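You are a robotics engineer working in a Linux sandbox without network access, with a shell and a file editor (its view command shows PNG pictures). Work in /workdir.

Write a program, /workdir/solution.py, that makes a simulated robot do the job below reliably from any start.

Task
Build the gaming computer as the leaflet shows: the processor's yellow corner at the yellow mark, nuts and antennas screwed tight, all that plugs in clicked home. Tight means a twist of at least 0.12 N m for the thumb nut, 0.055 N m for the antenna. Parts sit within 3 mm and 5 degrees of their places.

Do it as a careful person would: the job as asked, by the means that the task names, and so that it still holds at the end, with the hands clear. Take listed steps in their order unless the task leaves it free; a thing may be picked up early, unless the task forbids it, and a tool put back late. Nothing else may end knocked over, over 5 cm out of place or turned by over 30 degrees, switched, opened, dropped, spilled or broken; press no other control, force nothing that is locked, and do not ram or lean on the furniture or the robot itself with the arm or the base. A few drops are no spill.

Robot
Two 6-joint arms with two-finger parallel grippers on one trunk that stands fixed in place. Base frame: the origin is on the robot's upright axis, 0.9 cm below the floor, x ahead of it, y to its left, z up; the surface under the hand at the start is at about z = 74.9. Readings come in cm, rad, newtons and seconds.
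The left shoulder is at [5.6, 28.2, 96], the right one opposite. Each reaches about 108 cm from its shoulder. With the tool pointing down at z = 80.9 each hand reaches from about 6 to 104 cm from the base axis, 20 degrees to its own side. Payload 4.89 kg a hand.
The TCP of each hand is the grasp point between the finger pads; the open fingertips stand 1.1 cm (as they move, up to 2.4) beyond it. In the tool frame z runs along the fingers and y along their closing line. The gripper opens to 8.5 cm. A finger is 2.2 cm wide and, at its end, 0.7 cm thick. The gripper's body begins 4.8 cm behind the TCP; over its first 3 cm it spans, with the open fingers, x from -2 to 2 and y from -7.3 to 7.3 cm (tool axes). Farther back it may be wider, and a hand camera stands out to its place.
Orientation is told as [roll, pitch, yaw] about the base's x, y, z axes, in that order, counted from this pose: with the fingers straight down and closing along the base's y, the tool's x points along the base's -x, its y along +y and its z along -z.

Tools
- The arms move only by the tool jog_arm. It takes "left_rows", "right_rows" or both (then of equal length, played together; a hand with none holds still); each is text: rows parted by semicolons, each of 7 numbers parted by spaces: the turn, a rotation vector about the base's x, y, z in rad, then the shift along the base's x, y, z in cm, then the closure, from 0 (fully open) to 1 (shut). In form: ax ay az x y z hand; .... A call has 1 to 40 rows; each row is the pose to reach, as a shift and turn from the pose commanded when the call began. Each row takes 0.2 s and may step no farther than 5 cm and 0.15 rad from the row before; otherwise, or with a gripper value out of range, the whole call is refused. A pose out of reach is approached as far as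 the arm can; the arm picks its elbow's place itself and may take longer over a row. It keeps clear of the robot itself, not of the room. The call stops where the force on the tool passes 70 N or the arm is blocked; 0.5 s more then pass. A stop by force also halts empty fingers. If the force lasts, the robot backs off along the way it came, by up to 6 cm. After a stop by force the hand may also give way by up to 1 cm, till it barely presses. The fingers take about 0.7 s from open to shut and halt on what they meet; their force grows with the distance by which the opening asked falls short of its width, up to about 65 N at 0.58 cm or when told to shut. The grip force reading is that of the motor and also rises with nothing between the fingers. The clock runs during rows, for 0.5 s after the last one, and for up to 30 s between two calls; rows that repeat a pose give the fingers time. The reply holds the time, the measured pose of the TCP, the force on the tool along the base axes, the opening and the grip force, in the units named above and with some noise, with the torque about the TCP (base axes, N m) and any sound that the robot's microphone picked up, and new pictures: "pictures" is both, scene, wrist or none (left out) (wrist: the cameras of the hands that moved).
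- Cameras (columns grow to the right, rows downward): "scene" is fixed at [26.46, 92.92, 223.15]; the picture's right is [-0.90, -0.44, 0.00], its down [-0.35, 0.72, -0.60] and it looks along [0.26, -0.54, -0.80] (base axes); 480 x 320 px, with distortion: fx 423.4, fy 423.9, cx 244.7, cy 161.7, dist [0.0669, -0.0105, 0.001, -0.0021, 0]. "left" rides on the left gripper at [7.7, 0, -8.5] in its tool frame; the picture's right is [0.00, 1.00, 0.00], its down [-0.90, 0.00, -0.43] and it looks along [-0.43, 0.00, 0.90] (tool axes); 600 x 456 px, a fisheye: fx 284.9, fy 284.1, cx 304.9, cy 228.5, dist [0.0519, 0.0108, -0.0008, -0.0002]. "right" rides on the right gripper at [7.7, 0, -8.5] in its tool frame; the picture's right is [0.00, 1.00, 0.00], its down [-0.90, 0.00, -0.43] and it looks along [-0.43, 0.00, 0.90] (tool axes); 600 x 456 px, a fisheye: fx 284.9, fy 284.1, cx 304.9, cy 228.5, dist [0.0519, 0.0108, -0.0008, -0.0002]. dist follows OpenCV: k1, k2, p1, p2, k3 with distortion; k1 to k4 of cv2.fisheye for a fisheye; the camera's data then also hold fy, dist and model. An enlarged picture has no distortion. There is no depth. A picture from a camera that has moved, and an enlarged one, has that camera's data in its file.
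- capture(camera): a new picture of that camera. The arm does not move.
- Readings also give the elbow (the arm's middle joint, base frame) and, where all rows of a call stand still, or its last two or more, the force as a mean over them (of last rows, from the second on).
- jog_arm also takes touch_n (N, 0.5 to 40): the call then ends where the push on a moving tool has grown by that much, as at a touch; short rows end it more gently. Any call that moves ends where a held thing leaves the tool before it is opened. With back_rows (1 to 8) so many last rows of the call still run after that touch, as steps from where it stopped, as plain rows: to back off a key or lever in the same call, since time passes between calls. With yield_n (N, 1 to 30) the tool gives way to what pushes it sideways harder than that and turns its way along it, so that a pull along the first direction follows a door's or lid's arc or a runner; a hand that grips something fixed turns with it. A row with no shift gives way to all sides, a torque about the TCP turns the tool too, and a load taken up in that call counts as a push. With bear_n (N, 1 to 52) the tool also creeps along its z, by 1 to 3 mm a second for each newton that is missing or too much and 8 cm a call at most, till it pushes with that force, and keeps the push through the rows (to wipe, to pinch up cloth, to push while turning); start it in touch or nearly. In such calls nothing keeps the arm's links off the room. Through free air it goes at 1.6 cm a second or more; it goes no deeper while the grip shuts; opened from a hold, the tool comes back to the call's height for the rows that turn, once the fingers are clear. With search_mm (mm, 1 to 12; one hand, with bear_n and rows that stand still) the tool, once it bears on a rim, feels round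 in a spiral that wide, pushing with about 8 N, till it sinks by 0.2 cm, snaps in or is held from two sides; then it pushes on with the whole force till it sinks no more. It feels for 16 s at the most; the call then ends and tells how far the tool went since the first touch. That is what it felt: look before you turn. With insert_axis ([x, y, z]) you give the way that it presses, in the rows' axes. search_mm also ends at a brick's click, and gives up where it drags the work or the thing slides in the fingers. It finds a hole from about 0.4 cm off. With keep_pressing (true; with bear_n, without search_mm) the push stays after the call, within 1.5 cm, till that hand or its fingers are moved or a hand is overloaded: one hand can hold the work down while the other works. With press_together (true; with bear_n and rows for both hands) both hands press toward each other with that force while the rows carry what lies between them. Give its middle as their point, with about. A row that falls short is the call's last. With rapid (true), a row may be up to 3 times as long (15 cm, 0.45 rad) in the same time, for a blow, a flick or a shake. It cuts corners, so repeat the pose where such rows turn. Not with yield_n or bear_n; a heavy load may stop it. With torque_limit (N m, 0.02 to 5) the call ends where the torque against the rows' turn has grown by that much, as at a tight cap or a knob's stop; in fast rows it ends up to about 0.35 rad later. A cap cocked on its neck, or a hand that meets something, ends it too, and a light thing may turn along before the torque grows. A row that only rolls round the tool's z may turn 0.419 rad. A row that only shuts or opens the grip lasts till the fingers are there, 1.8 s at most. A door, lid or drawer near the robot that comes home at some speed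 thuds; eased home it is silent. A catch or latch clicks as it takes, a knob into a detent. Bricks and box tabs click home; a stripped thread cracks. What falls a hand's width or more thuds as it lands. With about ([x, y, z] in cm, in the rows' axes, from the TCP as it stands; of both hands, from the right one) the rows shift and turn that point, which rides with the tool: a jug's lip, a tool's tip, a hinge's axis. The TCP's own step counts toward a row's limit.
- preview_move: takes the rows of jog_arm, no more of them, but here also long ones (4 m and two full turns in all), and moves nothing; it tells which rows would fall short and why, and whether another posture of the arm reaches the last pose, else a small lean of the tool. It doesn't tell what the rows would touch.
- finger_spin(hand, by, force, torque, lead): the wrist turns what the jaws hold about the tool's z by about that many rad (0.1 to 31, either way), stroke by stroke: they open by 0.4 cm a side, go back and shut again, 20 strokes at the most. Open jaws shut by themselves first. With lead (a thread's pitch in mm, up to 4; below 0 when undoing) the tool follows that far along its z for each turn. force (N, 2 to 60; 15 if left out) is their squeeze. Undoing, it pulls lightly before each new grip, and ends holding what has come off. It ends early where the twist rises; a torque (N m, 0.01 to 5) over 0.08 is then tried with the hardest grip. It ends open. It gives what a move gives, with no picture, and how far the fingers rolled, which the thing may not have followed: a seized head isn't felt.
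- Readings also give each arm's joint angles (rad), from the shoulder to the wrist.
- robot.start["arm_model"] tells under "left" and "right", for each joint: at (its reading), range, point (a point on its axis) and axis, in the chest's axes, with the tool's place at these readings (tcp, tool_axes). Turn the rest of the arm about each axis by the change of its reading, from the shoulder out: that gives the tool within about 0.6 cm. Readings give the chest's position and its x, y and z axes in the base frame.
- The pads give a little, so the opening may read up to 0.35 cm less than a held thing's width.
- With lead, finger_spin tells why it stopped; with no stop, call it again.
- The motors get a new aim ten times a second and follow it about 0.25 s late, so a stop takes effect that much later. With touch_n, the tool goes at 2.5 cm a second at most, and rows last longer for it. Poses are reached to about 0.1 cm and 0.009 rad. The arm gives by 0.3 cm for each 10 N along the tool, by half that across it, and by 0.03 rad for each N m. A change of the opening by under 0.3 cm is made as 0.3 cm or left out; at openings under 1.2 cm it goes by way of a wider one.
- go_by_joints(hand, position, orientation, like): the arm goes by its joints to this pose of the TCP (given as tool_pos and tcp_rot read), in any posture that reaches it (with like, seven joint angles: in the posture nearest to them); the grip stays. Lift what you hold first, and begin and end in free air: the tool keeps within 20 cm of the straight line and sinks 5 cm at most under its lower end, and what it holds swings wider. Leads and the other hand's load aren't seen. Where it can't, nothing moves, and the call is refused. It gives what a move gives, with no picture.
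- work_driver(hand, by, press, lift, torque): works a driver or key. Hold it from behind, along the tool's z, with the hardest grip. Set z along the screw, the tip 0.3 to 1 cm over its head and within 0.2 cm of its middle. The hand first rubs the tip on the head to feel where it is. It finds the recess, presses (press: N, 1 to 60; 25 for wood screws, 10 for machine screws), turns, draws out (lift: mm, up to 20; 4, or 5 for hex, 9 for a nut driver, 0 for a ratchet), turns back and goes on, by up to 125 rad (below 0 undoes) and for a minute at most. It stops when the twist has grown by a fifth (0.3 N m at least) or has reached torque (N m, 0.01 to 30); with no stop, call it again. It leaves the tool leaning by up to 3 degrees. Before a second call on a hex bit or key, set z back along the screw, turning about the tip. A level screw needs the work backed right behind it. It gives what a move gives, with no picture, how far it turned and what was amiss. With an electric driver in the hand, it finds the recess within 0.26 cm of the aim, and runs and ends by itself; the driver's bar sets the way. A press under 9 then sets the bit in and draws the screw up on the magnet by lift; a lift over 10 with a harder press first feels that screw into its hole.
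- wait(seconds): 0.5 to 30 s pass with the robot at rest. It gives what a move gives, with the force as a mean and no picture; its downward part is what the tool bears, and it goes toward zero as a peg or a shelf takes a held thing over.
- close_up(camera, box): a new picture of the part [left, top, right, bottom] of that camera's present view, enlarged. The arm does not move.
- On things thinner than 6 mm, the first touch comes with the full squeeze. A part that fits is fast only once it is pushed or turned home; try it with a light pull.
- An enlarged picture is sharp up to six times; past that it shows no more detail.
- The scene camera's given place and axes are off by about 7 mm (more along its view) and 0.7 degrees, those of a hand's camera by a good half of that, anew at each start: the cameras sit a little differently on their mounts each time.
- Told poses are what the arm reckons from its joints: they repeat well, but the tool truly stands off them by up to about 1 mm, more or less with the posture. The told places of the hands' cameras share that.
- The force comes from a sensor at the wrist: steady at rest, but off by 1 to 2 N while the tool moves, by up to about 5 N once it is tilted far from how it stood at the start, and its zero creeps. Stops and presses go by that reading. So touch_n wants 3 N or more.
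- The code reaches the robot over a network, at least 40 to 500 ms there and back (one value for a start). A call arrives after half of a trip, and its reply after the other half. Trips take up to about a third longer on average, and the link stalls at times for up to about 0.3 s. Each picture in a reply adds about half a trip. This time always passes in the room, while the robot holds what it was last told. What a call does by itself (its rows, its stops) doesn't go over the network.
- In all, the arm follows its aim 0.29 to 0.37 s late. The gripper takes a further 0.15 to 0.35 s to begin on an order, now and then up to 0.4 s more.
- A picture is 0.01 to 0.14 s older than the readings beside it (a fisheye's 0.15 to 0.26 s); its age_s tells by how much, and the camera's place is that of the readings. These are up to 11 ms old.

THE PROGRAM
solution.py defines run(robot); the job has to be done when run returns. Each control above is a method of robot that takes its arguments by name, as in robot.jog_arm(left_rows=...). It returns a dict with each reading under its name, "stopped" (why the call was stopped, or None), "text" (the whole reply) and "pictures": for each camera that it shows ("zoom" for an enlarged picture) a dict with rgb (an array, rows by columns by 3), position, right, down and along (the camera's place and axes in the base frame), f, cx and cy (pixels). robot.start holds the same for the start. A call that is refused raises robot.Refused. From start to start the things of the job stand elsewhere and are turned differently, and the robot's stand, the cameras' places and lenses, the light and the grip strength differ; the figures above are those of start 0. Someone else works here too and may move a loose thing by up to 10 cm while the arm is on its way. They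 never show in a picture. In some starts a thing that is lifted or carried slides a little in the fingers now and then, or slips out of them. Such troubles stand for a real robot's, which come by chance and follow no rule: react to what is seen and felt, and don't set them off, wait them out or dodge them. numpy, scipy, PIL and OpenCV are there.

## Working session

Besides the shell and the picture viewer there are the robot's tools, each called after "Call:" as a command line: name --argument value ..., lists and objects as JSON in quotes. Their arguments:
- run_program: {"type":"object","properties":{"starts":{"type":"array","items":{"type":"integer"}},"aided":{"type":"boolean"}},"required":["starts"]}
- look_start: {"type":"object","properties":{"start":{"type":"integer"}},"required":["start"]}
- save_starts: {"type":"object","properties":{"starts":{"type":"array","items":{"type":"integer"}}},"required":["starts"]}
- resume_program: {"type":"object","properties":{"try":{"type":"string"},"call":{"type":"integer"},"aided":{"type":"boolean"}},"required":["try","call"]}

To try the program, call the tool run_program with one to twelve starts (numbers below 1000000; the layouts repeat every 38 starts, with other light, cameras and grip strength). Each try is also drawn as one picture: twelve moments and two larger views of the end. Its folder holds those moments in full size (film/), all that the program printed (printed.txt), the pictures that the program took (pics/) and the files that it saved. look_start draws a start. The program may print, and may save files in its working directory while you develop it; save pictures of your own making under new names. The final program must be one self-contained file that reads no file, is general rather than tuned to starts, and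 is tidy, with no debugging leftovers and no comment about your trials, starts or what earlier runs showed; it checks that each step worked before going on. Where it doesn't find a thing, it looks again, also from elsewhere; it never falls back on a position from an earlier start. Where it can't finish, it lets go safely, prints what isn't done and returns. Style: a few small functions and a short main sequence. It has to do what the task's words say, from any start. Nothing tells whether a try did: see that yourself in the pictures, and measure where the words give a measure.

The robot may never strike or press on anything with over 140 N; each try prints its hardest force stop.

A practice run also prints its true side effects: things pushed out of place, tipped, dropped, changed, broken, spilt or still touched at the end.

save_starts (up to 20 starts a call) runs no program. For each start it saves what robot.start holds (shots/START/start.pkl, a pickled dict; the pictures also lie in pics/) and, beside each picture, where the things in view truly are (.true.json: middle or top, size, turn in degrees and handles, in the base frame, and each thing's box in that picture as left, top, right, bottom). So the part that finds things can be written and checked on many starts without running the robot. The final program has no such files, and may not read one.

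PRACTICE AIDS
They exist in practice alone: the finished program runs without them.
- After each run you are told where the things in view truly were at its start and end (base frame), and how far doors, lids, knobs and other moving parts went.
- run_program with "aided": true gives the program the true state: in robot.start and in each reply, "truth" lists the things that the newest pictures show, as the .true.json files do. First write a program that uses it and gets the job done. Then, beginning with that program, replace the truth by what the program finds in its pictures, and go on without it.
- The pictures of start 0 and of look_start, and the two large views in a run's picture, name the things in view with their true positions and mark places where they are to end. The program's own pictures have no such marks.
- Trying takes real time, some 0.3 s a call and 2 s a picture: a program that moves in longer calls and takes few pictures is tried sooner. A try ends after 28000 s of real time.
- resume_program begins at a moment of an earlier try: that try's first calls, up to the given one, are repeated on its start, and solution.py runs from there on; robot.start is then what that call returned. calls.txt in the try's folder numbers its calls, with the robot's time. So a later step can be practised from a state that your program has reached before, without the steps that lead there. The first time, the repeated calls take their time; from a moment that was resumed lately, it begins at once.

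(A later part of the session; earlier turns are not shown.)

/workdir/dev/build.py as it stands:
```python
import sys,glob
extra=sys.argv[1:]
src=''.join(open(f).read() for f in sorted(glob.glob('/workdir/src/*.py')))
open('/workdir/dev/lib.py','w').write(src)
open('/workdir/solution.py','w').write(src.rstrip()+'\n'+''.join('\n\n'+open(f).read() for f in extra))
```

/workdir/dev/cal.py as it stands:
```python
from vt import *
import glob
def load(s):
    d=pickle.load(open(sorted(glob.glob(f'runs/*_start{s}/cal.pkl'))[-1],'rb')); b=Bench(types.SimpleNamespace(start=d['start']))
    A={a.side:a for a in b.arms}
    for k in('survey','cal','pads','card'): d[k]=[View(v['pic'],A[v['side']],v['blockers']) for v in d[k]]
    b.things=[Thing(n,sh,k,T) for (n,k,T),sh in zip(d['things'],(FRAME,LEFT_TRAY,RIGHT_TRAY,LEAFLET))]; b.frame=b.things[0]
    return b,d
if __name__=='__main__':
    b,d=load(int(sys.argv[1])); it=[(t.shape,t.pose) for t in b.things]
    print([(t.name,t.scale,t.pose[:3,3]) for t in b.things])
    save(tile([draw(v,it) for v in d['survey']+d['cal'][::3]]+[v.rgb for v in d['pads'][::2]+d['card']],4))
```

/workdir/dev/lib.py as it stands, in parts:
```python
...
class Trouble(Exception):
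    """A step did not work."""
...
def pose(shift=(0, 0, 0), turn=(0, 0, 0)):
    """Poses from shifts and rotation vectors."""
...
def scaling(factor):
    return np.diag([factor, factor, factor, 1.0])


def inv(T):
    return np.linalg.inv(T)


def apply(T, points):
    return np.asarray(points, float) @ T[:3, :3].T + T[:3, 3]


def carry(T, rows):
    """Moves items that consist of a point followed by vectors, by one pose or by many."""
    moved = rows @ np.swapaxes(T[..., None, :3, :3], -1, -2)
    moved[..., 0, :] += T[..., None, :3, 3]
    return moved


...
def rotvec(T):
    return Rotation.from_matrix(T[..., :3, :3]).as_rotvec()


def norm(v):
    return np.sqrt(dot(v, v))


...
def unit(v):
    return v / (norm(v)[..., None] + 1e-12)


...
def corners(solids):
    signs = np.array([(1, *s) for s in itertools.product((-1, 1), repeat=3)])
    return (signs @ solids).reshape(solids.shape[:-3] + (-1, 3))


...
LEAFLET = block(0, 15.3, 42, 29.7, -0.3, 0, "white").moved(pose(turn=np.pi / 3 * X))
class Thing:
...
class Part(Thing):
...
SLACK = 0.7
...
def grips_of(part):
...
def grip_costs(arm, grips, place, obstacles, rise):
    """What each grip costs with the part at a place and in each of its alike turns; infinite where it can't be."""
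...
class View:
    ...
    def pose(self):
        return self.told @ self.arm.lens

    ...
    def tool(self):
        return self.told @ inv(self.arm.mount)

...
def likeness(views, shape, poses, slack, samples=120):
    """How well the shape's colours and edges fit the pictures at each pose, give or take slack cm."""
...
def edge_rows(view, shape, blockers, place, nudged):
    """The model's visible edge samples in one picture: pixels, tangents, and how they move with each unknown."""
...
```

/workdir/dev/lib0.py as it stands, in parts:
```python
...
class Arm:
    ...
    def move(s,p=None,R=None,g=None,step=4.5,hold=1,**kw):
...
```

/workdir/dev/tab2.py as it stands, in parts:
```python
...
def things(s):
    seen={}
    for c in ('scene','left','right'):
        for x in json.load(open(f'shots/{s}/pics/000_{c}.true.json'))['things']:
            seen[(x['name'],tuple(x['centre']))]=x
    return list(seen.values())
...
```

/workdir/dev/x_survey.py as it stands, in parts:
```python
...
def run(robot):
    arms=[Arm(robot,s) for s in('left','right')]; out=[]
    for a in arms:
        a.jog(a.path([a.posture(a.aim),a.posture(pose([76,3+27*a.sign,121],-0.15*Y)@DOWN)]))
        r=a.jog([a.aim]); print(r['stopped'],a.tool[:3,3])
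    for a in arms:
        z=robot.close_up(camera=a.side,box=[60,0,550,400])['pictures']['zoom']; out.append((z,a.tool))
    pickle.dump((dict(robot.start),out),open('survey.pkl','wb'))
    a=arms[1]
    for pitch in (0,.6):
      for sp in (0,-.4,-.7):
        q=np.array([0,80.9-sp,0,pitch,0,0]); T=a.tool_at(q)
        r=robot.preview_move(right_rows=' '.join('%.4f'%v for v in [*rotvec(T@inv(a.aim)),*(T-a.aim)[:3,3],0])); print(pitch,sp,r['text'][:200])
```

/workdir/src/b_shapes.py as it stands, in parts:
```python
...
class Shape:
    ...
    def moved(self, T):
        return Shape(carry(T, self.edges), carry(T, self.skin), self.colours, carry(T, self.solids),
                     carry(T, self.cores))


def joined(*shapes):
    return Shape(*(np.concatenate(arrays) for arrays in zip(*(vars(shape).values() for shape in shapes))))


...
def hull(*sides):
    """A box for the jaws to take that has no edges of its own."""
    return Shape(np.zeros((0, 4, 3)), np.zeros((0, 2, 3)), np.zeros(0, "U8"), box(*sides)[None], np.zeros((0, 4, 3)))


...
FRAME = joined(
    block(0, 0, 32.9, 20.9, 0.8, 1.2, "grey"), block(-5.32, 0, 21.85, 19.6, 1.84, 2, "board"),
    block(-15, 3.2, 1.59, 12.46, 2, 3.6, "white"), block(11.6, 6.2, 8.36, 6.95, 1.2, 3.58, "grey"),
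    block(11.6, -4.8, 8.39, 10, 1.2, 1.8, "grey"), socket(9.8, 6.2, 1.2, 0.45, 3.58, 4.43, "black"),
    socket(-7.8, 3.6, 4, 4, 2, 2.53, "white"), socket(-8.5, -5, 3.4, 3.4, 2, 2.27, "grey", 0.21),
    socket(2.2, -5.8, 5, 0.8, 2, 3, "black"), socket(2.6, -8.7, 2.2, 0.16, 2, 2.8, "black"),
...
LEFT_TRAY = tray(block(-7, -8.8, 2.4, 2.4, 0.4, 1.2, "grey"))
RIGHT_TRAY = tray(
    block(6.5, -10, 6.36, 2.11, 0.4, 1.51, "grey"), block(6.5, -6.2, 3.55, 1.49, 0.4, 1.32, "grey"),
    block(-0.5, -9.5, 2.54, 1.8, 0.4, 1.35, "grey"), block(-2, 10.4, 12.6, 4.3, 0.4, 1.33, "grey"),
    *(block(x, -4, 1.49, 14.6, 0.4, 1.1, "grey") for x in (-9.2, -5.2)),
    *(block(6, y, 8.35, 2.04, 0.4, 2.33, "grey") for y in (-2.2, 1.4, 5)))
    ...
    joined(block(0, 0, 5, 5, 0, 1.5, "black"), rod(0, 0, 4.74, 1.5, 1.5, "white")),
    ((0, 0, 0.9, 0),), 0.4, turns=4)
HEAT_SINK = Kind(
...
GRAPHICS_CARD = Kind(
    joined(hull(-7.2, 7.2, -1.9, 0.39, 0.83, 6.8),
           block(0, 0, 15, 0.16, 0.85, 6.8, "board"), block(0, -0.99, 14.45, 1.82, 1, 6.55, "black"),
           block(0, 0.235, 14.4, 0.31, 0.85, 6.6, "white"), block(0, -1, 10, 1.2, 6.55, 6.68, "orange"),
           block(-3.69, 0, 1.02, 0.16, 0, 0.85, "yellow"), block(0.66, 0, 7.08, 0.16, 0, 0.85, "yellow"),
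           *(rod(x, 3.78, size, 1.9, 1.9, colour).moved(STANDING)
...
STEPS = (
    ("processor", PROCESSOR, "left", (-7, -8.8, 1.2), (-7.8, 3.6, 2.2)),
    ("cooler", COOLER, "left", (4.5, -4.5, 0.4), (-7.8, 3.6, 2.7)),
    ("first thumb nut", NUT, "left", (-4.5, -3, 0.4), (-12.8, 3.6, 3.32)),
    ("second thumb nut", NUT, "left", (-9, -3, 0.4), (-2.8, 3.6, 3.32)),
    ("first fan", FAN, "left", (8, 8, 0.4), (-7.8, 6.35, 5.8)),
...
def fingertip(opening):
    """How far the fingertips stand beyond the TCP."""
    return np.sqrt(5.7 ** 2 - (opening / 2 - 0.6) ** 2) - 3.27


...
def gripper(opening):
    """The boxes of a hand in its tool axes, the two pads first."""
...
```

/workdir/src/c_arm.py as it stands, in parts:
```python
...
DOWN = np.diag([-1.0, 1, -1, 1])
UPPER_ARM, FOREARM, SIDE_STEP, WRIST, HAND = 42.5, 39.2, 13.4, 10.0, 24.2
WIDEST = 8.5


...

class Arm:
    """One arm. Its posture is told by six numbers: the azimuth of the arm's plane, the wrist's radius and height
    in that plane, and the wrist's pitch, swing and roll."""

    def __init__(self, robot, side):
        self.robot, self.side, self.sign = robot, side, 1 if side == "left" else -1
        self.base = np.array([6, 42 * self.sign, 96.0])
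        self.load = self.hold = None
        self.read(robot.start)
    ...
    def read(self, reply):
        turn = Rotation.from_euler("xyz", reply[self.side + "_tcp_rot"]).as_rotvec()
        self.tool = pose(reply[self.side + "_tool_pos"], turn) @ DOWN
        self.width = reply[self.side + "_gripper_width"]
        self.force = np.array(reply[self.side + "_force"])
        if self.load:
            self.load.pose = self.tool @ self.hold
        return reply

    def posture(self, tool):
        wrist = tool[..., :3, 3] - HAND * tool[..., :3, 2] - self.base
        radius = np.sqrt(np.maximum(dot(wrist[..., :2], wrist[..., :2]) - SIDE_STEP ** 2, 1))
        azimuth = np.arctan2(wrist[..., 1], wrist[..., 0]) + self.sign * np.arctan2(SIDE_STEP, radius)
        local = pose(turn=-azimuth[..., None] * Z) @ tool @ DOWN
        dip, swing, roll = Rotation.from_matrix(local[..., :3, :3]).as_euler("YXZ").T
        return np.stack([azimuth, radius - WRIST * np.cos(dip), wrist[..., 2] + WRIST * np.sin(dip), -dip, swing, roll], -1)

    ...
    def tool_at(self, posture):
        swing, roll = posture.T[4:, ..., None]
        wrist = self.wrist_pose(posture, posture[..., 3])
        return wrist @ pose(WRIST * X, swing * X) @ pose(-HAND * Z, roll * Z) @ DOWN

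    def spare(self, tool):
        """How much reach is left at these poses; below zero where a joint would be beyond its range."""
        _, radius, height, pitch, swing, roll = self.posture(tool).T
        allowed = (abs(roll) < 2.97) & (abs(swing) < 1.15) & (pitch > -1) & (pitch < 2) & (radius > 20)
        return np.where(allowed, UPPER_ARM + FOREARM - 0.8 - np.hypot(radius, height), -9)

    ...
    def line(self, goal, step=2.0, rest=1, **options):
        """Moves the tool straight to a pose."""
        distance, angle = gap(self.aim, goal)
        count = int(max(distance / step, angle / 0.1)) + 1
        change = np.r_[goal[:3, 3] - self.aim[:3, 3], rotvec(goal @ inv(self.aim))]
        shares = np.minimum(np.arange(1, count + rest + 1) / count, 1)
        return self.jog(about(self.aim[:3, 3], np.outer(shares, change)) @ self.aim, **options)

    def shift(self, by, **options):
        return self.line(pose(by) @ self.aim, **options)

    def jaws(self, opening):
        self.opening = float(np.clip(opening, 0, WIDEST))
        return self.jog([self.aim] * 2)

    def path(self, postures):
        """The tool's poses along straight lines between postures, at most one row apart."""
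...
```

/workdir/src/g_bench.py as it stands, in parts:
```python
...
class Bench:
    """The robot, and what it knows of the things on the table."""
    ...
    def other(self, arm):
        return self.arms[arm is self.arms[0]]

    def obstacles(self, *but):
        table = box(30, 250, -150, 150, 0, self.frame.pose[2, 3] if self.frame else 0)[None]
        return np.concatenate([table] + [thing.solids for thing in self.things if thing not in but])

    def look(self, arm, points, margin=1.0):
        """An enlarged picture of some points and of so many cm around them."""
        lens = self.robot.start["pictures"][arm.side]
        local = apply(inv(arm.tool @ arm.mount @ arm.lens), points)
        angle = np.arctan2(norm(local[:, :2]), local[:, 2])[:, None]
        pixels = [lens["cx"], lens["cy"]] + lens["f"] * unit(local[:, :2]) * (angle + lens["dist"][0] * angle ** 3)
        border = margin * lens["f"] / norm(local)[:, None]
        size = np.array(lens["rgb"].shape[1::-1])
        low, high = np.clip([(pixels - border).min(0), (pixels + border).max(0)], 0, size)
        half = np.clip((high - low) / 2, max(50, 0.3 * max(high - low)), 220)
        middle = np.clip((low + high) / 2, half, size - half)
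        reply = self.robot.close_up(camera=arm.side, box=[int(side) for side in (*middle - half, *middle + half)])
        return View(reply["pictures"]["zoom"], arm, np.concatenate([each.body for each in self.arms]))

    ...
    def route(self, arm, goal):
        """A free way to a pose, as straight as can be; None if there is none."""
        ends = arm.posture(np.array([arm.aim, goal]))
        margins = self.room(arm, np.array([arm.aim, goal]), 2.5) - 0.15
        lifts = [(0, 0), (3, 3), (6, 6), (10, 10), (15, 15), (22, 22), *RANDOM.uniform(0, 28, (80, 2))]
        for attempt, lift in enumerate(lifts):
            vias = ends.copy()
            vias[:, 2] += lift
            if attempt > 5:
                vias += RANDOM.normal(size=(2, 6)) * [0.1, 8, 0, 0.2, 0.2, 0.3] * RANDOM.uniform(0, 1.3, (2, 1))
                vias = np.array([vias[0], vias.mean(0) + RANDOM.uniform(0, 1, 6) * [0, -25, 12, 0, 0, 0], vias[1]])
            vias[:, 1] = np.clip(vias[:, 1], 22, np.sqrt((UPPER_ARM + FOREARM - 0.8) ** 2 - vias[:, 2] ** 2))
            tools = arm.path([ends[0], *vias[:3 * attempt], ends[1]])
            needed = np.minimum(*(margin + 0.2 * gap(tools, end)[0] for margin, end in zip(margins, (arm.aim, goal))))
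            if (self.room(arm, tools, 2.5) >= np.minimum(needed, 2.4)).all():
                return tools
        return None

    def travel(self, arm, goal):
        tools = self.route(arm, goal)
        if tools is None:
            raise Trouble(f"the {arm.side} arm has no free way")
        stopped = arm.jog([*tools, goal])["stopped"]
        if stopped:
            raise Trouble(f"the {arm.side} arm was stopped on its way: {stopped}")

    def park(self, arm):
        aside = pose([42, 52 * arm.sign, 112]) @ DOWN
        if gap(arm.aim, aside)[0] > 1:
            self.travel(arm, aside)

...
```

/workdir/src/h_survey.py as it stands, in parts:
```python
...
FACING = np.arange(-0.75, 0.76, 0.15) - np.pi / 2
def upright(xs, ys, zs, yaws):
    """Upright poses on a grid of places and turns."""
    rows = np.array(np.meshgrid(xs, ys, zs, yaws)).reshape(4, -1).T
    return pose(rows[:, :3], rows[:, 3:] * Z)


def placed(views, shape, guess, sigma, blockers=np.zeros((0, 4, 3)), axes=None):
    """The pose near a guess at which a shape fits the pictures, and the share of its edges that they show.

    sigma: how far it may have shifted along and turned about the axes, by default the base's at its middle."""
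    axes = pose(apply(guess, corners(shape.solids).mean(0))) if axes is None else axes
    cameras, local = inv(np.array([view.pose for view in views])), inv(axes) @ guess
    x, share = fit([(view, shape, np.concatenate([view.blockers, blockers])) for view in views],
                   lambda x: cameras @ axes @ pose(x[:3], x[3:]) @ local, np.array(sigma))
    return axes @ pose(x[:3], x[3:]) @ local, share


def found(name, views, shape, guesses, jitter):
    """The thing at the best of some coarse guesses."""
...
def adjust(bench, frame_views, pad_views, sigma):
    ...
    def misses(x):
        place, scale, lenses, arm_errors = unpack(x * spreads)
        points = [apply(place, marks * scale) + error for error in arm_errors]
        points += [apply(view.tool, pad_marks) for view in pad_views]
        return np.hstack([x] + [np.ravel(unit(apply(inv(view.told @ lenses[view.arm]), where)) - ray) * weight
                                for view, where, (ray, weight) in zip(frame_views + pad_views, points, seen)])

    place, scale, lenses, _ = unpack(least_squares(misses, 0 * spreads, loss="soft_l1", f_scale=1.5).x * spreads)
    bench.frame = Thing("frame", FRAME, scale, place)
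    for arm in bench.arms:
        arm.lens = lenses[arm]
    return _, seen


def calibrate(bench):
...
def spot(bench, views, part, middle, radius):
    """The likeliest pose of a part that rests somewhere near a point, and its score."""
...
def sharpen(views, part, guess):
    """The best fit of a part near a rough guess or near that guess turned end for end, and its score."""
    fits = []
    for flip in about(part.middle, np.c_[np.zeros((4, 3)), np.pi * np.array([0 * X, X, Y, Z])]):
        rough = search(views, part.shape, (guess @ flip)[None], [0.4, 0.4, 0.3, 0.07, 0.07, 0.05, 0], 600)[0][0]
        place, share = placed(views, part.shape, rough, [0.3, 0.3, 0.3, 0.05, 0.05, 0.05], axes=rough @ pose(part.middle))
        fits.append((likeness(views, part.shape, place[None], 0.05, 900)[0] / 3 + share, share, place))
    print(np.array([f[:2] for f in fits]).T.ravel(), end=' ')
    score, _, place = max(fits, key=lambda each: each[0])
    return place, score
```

```bash
cd /workdir
python - <<'E'
p='src/h_survey.py'; s=open(p).read()
s=s.replace("    print(np.array([f[:2] for f in fits]).T.ravel(), end=' ')\n","").replace("    return _, seen\n","")
s=s.replace('''    bench.frame = Thing("frame", FRAME, scale, place)
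''','''    bench.frame = bench.things[0] = Thing("frame", FRAME, scale, place)
''')
s+='''def watch(bench, views, thing, sigma, axes=None):
    """Moves a thing's model onto its pictures; false if they don't show it near where it was."""
    blockers = np.concatenate([other.cores for other in bench.things if other is not thing])
    place, share = placed(views, thing.shape, thing.pose, sigma, blockers, axes)
    score = likeness(views[-1:], thing.shape, place[None], 0.05, 600)[0]
    note(views, thing, place, share, score, blockers)
    if share + score / 3 < 0.6:
        return False
    bench.move(thing, place)
    return True


def overview(bench):
    """A picture from high above each half of the table."""
    for arm in bench.arms:
        bench.travel(arm, pose([74, 3 + 25 * arm.sign, 121], -0.2 * Y) @ DOWN)
    return [bench.look(arm, [(x, arm.tool[1, 3] + y, 75) for x, y in ((60, 0), (85, -38), (85, 38), (190, 0))])
            for arm in bench.arms]


def find_tray(bench, view, shape):
    frame, side = bench.frame, view.arm.side
    filled = joined(shape, *(kind.shape.moved(pose(nest)) for _, kind, where, nest, _ in STEPS
                             if where == side and kind is not GRAPHICS_CARD)).moved(scaling(frame.scale))
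    _, y, z = frame.pose[:3, 3]
    guesses = upright(np.arange(62, 102, 2.5), y + view.arm.sign * np.arange(15, 48, 2.5), z, FACING)
    rough = found(side + " tray", [view], filled, guesses, [1, 1, 0, 0, 0, 0.06, 0])
    return Thing(rough.name, shape, frame.scale, placed([view], filled, rough.pose, [0.2, 0.2, 0, 0, 0, 0.01])[0])


def survey(bench):
    """Finds the frame, the leaflet and the trays with their parts, and where the cameras truly sit."""
    views = overview(bench)
    guesses = upright(np.arange(62, 102, 3), np.arange(-33, 40, 3), 74.5, np.arange(0, 2 * np.pi, 0.2))
    bench.frame = found("frame", views, FRAME, guesses, [1.2, 1.2, 0.6, 0, 0, 0.08, 0.03])
    _, y, z = bench.frame.pose[:3, 3]
    guesses = upright(np.arange(88, 130, 3), y + np.arange(-36, 37, 3), z, FACING)
    bench.things = [bench.frame, found("leaflet", views, LEAFLET, guesses, [1.5, 1.5, 0, 0, 0, 0.06, 0.02]),
                    Thing("room for the trays", hull(55, 115, -75, 75, 0, 11), 1, pose(z * Z))]
    calibrate(bench)
    trays = {view.arm.side: find_tray(bench, view, shape) for view, shape in zip(views, (LEFT_TRAY, RIGHT_TRAY))}
    bench.parts = [Part(name, kind, trays[side], nest, seat) for name, kind, side, nest, seat in STEPS]
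    bench.things[2:] = [*trays.values(), *bench.parts]


'''
open(p,'w').write(s)
p='src/g_bench.py'; s=open(p).read()
s=s.replace('''    def look(self''','''    def move(self, thing, place):
        """Notes a thing's new pose; what sits in it goes along."""
        for part in self.parts:
            if part.holder is thing:
                part.pose = place @ inv(thing.pose) @ part.pose
        thing.pose = place
        for arm in self.arms:
            if arm.load is thing:
                arm.hold = inv(arm.tool) @ place

    def look(self''')
s=s.replace('''            vias[:, 1] = np.clip(vias[:, 1], 22, np.sqrt((UPPER_ARM + FOREARM - 0.8) ** 2 - vias[:, 2] ** 2))
            tools = arm.path([ends[0], *vias[:3 * attempt], ends[1]])''','''            tools = arm.path([ends[0], *in_reach(vias)[:3 * attempt], ends[1]])''')
open(p,'w').write(s)
p='src/c_arm.py'; s=open(p).read()
s=s.replace('''WIDEST = 8.5
''','''STRETCH, WIDEST = UPPER_ARM + FOREARM - 0.6, 8.5
''').replace("UPPER_ARM + FOREARM - 0.8 - np.hypot","STRETCH - np.hypot")
s=s.replace('''class Arm:''','''def in_reach(postures):
    """These postures, drawn in as far as the arm's length asks."""
    postures = np.array(postures)
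    postures[..., 1] = np.clip(postures[..., 1], 22, np.sqrt(STRETCH ** 2 - postures[..., 2] ** 2))
    return postures


class Arm:''')
s=s.replace('''    def spare(self''','''    def above(self, tool, height):
        return self.tool_at(in_reach(self.posture(pose(height * Z) @ tool)))

    def spare(self''')
open(p,'w').write(s)
p='src/b_shapes.py'; s=open(p).read()
s=s.replace("((0, 0, 0.9, 0),), 0.4, turns=4)","((0, 0, 0.9, 0), (0, 1, 0.9, 0)), 0.4, turns=4)")
open(p,'w').write(s)
E
cat > src/j_skills.py <<'E'
# ------------------------------------------------------------------------------------------------------ skills

def hover(bench, arm, tool):
    """Goes to where the hand and its load are clear of all that may stand under a pose."""
    bench.park(bench.other(arm))
    low = corners(carry(tool @ arm.hold, arm.load.shape.solids) if arm.load else carry(tool, gripper(arm.opening)))
    bench.travel(arm, arm.above(tool, max(bench.frame.pose[2, 3] + 12 - low[:, 2].min(), 7)))


def close_on(bench, arm, part, grip):
    """Goes from just outside a grip into it and shuts the jaws."""
    if arm.line(part.pose @ grip.tool, step=0.5, touch_n=6)["stopped"]:
        raise Trouble("the fingers met something on the way to it")
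    arm.jaws(0)
    if not -0.45 < arm.width - grip.width < 0.3:
        raise Trouble("the jaws did not get it")
    part.holder, arm.load, arm.hold = arm, part, inv(arm.tool) @ part.pose
    arm.hold[1, 3] -= apply(arm.hold, grip.tool[:3, 3])[1]


def pick(bench, arm, part, grip):
    arm.opening = min(grip.width + SLACK, WIDEST)
    hover(bench, arm, part.pose @ grip.tool)
    tilt = 0.002 if part.holder else 0.03
    views = [bench.look(arm, corners(part.solids), 2)]
    if not watch(bench, views, part, [0.2, 0.2, 0.03, tilt, tilt, 0.02]):
        raise Trouble("it is not where it was")
    bench.travel(arm, part.pose @ pose(grip.out) @ grip.tool)
    views.append(bench.look(arm, corners(part.solids)))
    if not watch(bench, views, part, [0.08, 0.08, 0.08, tilt, tilt, 0.01]):
        raise Trouble("it is not where it was")
    arm.line(part.pose @ pose(grip.out - 1.5 * unit(grip.out)) @ grip.tool)
    close_on(bench, arm, part, grip)
    arm.shift(2.5 * Z, step=0.6)


def watch_load(bench, arm, views, doubt):
    """Sees how the part lies between the pads."""
    pads = arm.tool @ pose((fingertip(arm.width) - 1) * Z)
    if not watch(bench, views, arm.load, doubt * np.array([1, 0.1, 1, 0.05, 0.25, 0.05]), pads):
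        raise Trouble("it is not in the fingers as it was")


def watch_frame(bench, views, doubt):
    if not watch(bench, views, bench.frame, doubt * np.array([1, 1, 0.7, 0, 0, 0.03])):
        raise Trouble("the frame is not where it was")


def line_up(bench, arm, part):
    """Brings the held part just over the mouth of its seat."""
    def over(height):
        return pose(height * Z) @ bench.frame.pose @ part.seat @ inv(arm.hold)

    mouth = part.kind.sinks * part.scale
    hover(bench, arm, over(0))
    view = bench.look(arm, np.vstack([corners(bench.frame.solids), corners(part.solids)]))
    watch_frame(bench, [view], 0.2)
    watch_load(bench, arm, [view], 0.1)
    bench.travel(arm, over(mouth + 1.5))
    view = bench.look(arm, corners(part.solids), 2.5)
    watch_frame(bench, [view], 0.06)
    watch_load(bench, arm, [view], 0.06)
    arm.line(over(mouth + 0.4), rest=2)


def height_left(bench, part):
    return (inv(bench.frame.pose @ part.seat) @ part.pose)[2, 3]


E
cat > dev/x_dbg.py <<'E'
import pickle,re,time,types
np.set_printoptions(precision=2,suppress=True,linewidth=220)
N=[0]; LOG=[]
def log(*a):
    with open('log.txt','a') as f: print(*a,file=f)
def note(views,thing,place,share,score,blockers):
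    v=views[-1]; im=np.ascontiguousarray(v.rgb[...,::-1]); P=inv(v.pose)@place
    try:
        px,tn,*_=edge_rows(v,thing.shape,np.concatenate([blockers,v.blockers]),P,[P])
        for p,t in zip(px,tn): cv2.line(im,tuple(np.rint((p-2*t)*16).astype(int).tolist()),tuple(np.rint((p+2*t)*16).astype(int).tolist()),(255,0,255),1,8,4)
    except Exception as e: log(e)
    cv2.imwrite('w%04d_%s.jpg'%(N[0],thing.name.split()[-1]),im)
    log('    watch',thing.name,'%.2f %.2f'%(share,score),apply(place,thing.middle)-thing.centre,np.degrees(rotvec(place@inv(thing.pose))).round(1))
class Spy:
    def __init__(s,r): s.r=r; s.start=r.start; s.Refused=r.Refused; s.bench=None
    def __getattr__(s,n):
        def f(**k):
            r=getattr(s.r,n)(**k); N[0]+=1
            if n not in('close_up','preview_move'):
                sd=k.get('hand') or ('left' if 'left_rows' in k else 'right')
                ex={a:b for a,b in r.items() if not re.match('left|right|chest|clock|text|pictures|truth|stopped',a)}
                log(N[0],'%.0fs'%r['clock'],sd[0],n[:3],k.get(sd+'_rows','').count(';')+1,{a:b for a,b in k.items() if 'rows' not in a and a!='hand'} or '',np.array(r[sd+'_tool_pos']),'F',np.array(r[sd+'_force']),'Mz',r[sd+'_wrist_torque'][2],'w',r[sd+'_gripper_width'],(r['stopped'] or '')[:110],ex or '')
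            return r
        return f
def snap(b,tag):
    sp=b.robot; st=dict(start={k:v for k,v in sp.start.items() if k!='truth'},n=N[0],k=b.frame.scale,lens=[a.lens for a in b.arms],op=[a.opening for a in b.arms],aim=[a.aim for a in b.arms],poses=[t.pose for t in b.things],lk=b.things[1].scale,
       parts=[(p.done,p.seat,b.things.index(p.holder) if p.holder in b.things else None) for p in b.parts])
    st['start']['pictures']={k:{a:(c.shape if a=='rgb' else c) for a,c in v.items()} for k,v in st['start']['pictures'].items()}
    pickle.dump(st,open('snap_%s.pkl'%tag,'wb')); log('== snap',tag,'call',N[0])
def restore(robot,blob):
    import base64; st=pickle.loads(base64.b64decode(blob)); sp=Spy(robot); sp.start=st['start']; N[0]=st['n']
    for v in sp.start['pictures'].values(): v['rgb']=np.zeros(v['rgb'],np.uint8)
    b=Bench(sp); k=st['k']; P=st['poses']
    b.things=[Thing('frame',FRAME,k,P[0]),Thing('leaflet',LEAFLET,st['lk'],P[1]),Thing('left tray',LEFT_TRAY,k,P[2]),Thing('right tray',RIGHT_TRAY,k,P[3])]; b.frame=b.things[0]
    b.parts=[Part(n,kd,b.things[2+(sd=='right')],a,c) for n,kd,sd,a,c in STEPS]; b.things+=b.parts
    for p,T,(d,seat,h) in zip(b.parts,P[4:],st['parts']): p.pose,p.done,p.holder=T,d,None if h is None else b.things[h]; p.seat[:3,:3]=seat[:3,:3]
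    for a,l,o,m in zip(b.arms,st['lens'],st['op'],st['aim']):
        a.lens,a.opening,a.aim,a.tool,a.width=l,o,m,m,o
    return b
def begin(robot):
    if 'BLOB' in globals(): return restore(robot,BLOB)
    b=Bench(Spy(robot)); survey(b); return b
E
cat > dev/x_mech.py <<'E'
def direct(b,p):
    obs=b.obstacles(p); G=grips_of(p); M=G[G.mounts]; T=p.turns if p.kind.torque else p.turns[:1]
    A=[grip_costs(a,M,p.pose@T,obs,3) for a in b.arms]; B=[grip_costs(a,M,pose(.25*Z)@b.frame.pose@p.seat@p.turns,obs,3)+(0 if p.kind.torque else 1.5*(np.arange(p.kind.turns)>0)[:,None]) for a in b.arms]
    c=np.array([x.min(0)+y.min(0) for x,y in zip(A,B)]); i,j=np.unravel_index(c.argmin(),c.shape)
    p.pose=p.pose@T[A[i][:,j].argmin()]; p.seat=p.seat@p.turns[B[i][:,j].argmin()]
    log('plan',i,c.min(),np.degrees(np.arccos(-M.tool[j,2,2])).round(),M.width[j]); return b.arms[i],M[j]
def run(robot):
    b=begin(robot)
    for i,p in enumerate(b.parts):
      if p.done: continue
      snap(b,i); log('=====',p.name)
      try:
        if p.kind is GRAPHICS_CARD:
            p.pose,_=spot(b,overview(b)[1:],p,p.centre,12); p.holder=None
        a,g=direct(b,p); pick(b,a,p,g); line_up(b,a,p)
        a.shift(-(height_left(b,p)+.4)*Z,step=.15,touch_n=4); log('  left %.2f'%height_left(b,p))
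        base=a.aim; z=base[:3,2]
        for F in (8,16,26,38,50) if p.kind.clicks else (6,) if p.kind.torque else (8,20):
            f=-F*Z; r=a.line(pose(.015*(f+z*(z@f))+(a.tool-base)[2,3]*Z)@base,step=.2); log('  left %.2f'%height_left(b,p))
            if 'click' in r['text']: break
        a.line(pose((a.tool-base)[2,3]*Z)@base)
        if p.kind.torque:
            for _ in range(6):
                r=a.read(b.robot.finger_spin(hand=a.side,by=12.6,lead=1.5,torque=p.kind.torque*1.4,force=20)); a.aim=a.tool; log(r['text'].split('clock')[0][:400])
                if r['stopped']: break
        a.load=None; p.holder=b.frame; a.jaws(g.width+.6); a.shift(norm(g.out)*Z,step=.8)
        v=b.look(a,corners(p.solids),2.5); watch_frame(b,[v],.1); p.pose=b.frame.pose@p.seat; watch(b,[v],p,[.05,.05,.2,.01,.01,.01]); p.done=True
        bench=b; b.travel(a,a.above(a.aim,8))
      except Trouble as e:
        print(p.name,e); break
E
python dev/build.py dev/x_dbg.py dev/x_mech.py
```

```text
(no output)
```

Call:
run_program --starts '[0,2]'

```text
start 0: the program ran to its end; ended at 663 s after 139 calls; force stops 0; side effects: none; picture: runs/014_start0/film.png
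truly, at the start (base frame, cm): computer frame middle [77.7, 2.2, 77.2], turned -90.0 degrees; processor middle [71.6, 38.6, 76.4], turned -93.0 degrees; cooler middle [75.4, 27.0, 77.0], turned -92.0 degrees; thumb nut middle [77.4, 40.4, 77.5], turned -93.0 degrees; cooler fan middle [88.0, 29.7, 76.1], turned -92.0 degrees; antenna middle [90.3, 39.9, 79.6], turned -93.0 degrees; thumb nut middle [77.2, 35.9, 77.5], turned -93.0 degrees; cooler fan middle [87.7, 22.9, 76.1], turned -92.0 degrees; antenna middle [90.2, 35.4, 79.6], turned -93.0 degrees; small heat sink middle [83.8, 37.8, 76.1], turned -93.0 degrees; memory stick middle [76.6, -19.7, 77.3], turned -88.0 degrees; memory stick middle [76.7, -23.6, 77.3], turned -88.0 degrees; power module middle [71.0, -35.4, 77.0], turned -88.0 degrees; sound card middle [74.8, -35.3, 77.8], turned -88.0 degrees; graphics card middle [95.2, -20.1, 78.5], turned -104.0 degrees; purple drive middle [78.8, -34.7, 80.3], turned -88.0 degrees
truly, at the end (base frame, cm): computer frame middle [77.7, 2.3, 77.2], turned -90.0 degrees; processor middle [81.3, 10.0, 77.4], turned -90.0 degrees; cooler middle [81.3, 10.1, 79.4], turned -91.0 degrees; thumb nut middle [81.3, 5.1, 80.5], turned 145.0 degrees; cooler fan middle [81.7, 32.4, 76.1], turned -96.0 degrees; antenna middle [90.3, 40.0, 79.6], turned -92.0 degrees; thumb nut middle [81.3, 15.0, 80.4], turned -4.0 degrees; cooler fan middle [84.0, 10.0, 81.7], turned -90.0 degrees; antenna middle [90.1, 35.5, 79.6], turned -92.0 degrees; small heat sink middle [83.8, 37.9, 76.1], turned -92.0 degrees; memory stick middle [76.6, -19.7, 77.3], turned -88.0 degrees; memory stick middle [76.7, -23.6, 77.3], turned -88.0 degrees; power module middle [71.0, -35.4, 77.0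], turned -88.0 degrees; sound card middle [74.8, -35.3, 77.8], turned -88.0 degrees; graphics card middle [95.2, -20.1, 78.5], turned -104.0 degrees; purple drive middle [78.8, -34.7, 80.3], turned -88.0 degrees
second fan it is not where it was

start 2: the program ran to its end; ended at 81 s after 31 calls; force stops 0; side effects: none; picture: runs/014_start2/film.png
truly, at the start (base frame, cm): computer frame middle [78.0, -15.2, 75.8], turned 63.0 degrees; processor middle [74.3, 23.6, 75.0], turned -96.0 degrees; cooler middle [77.1, 12.6, 75.7], turned -96.0 degrees; thumb nut middle [79.8, 24.9, 76.1], turned -96.0 degrees; cooler fan middle [88.9, 14.3, 74.8], turned -96.0 degrees; antenna middle [91.8, 23.5, 78.1], turned -96.0 degrees; thumb nut middle [79.4, 20.7, 76.1], turned -96.0 degrees; cooler fan middle [88.2, 8.1, 74.8], turned -96.0 degrees; antenna middle [91.3, 19.4, 78.1], turned -96.0 degrees; small heat sink middle [85.6, 22.2, 74.8], turned -96.0 degrees; memory stick middle [75.5, -39.3, 75.9], turned -98.0 degrees; memory stick middle [75.0, -42.9, 75.9], turned -98.0 degrees; power module middle [68.1, -52.9, 75.7], turned -98.0 degrees; sound card middle [71.5, -53.4, 76.4], turned -98.0 degrees; graphics card middle [87.1, -47.6, 77.3], turned -98.0 degrees; purple drive middle [75.2, -53.4, 78.7], turned -98.0 degrees
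truly, at the end (base frame, cm): computer frame middle [78.0, -15.2, 75.8], turned 63.0 degrees; processor middle [77.7, 23.7, 74.3], turned -80.0 degrees; cooler middle [77.1, 12.6, 75.7], turned -96.0 degrees; thumb nut middle [79.9, 24.9, 76.1], turned -99.0 degrees; cooler fan middle [88.9, 14.3, 74.8], turned -96.0 degrees; antenna middle [91.8, 23.5, 78.1], turned -96.0 degrees; thumb nut middle [79.4, 20.7, 76.1], turned -96.0 degrees; cooler fan middle [88.2, 8.1, 74.8], turned -96.0 degrees; antenna middle [91.3, 19.4, 78.1], turned -96.0 degrees; small heat sink middle [85.6, 22.2, 74.8], turned -96.0 degrees; memory stick middle [75.5, -39.3, 75.9], turned -98.0 degrees; memory stick middle [75.0, -42.9, 75.9], turned -98.0 degrees; power module middle [68.1, -52.9, 75.7], turned -98.0 degrees; sound card middle [71.5, -53.4, 76.4], turned -98.0 degrees; graphics card middle [87.1, -47.6, 77.3], turned -98.0 degrees; purple drive middle [75.2, -53.4, 78.7], turned -98.0 degrees
processor the jaws did not get it
```

```bash
cd /workdir; ls; ls src dev; wc -l src/*; ls runs | tail -30
```

```text
dev
pics
runs
shots
solution.py
src
start0
dev:
M0.pk
a1.py
a2.py
ba.py
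ba2.py
build.py
cal.py
cal2.py
cal3.py
card.py
card2.py
cards.pk
ds.py
fitlib.py
fr.png
frame1.pk
frameT.pk
he0.pk
he006.pk
he007.pk
layout.py
leaf.png
lib.py
lib0.py
lt.png
m.png
m1.py
m2.py
m3.py
m4.py
m5.py
m6.py
mA.png
mB.png
mC.png
mont.py
pads.py
pads2.py
poses0.pk
rt.png
slots.pk
stitch.py
t.py
tab.py
tab2.py
vt.py
x_cal.py
x_dbg.py
x_drag.py
x_mech.py
x_survey.py

src:
a_geom.py
b_shapes.py
c_arm.py
d_world.py
e_plan.py
f_vision.py
g_bench.py
h_survey.py
j_skills.py
  126 src/a_geom.py
  223 src/b_shapes.py
  124 src/c_arm.py
   32 src/d_world.py
   71 src/e_plan.py
  214 src/f_vision.py
   88 src/g_bench.py
  160 src/h_survey.py
   69 src/j_skills.py
 1107 total
002_start1
003_start0
004_start0
006_start0
007_start0
008_start0
009_start0
010_start0
011_start0
011_start6
012_start1
012_start10
012_start12
012_start13
012_start14
012_start17
012_start19
012_start22
012_start23
012_start24
012_start4
012_start7
013_start13
013_start15
013_start19
013_start51
014_start0
014_start2
```

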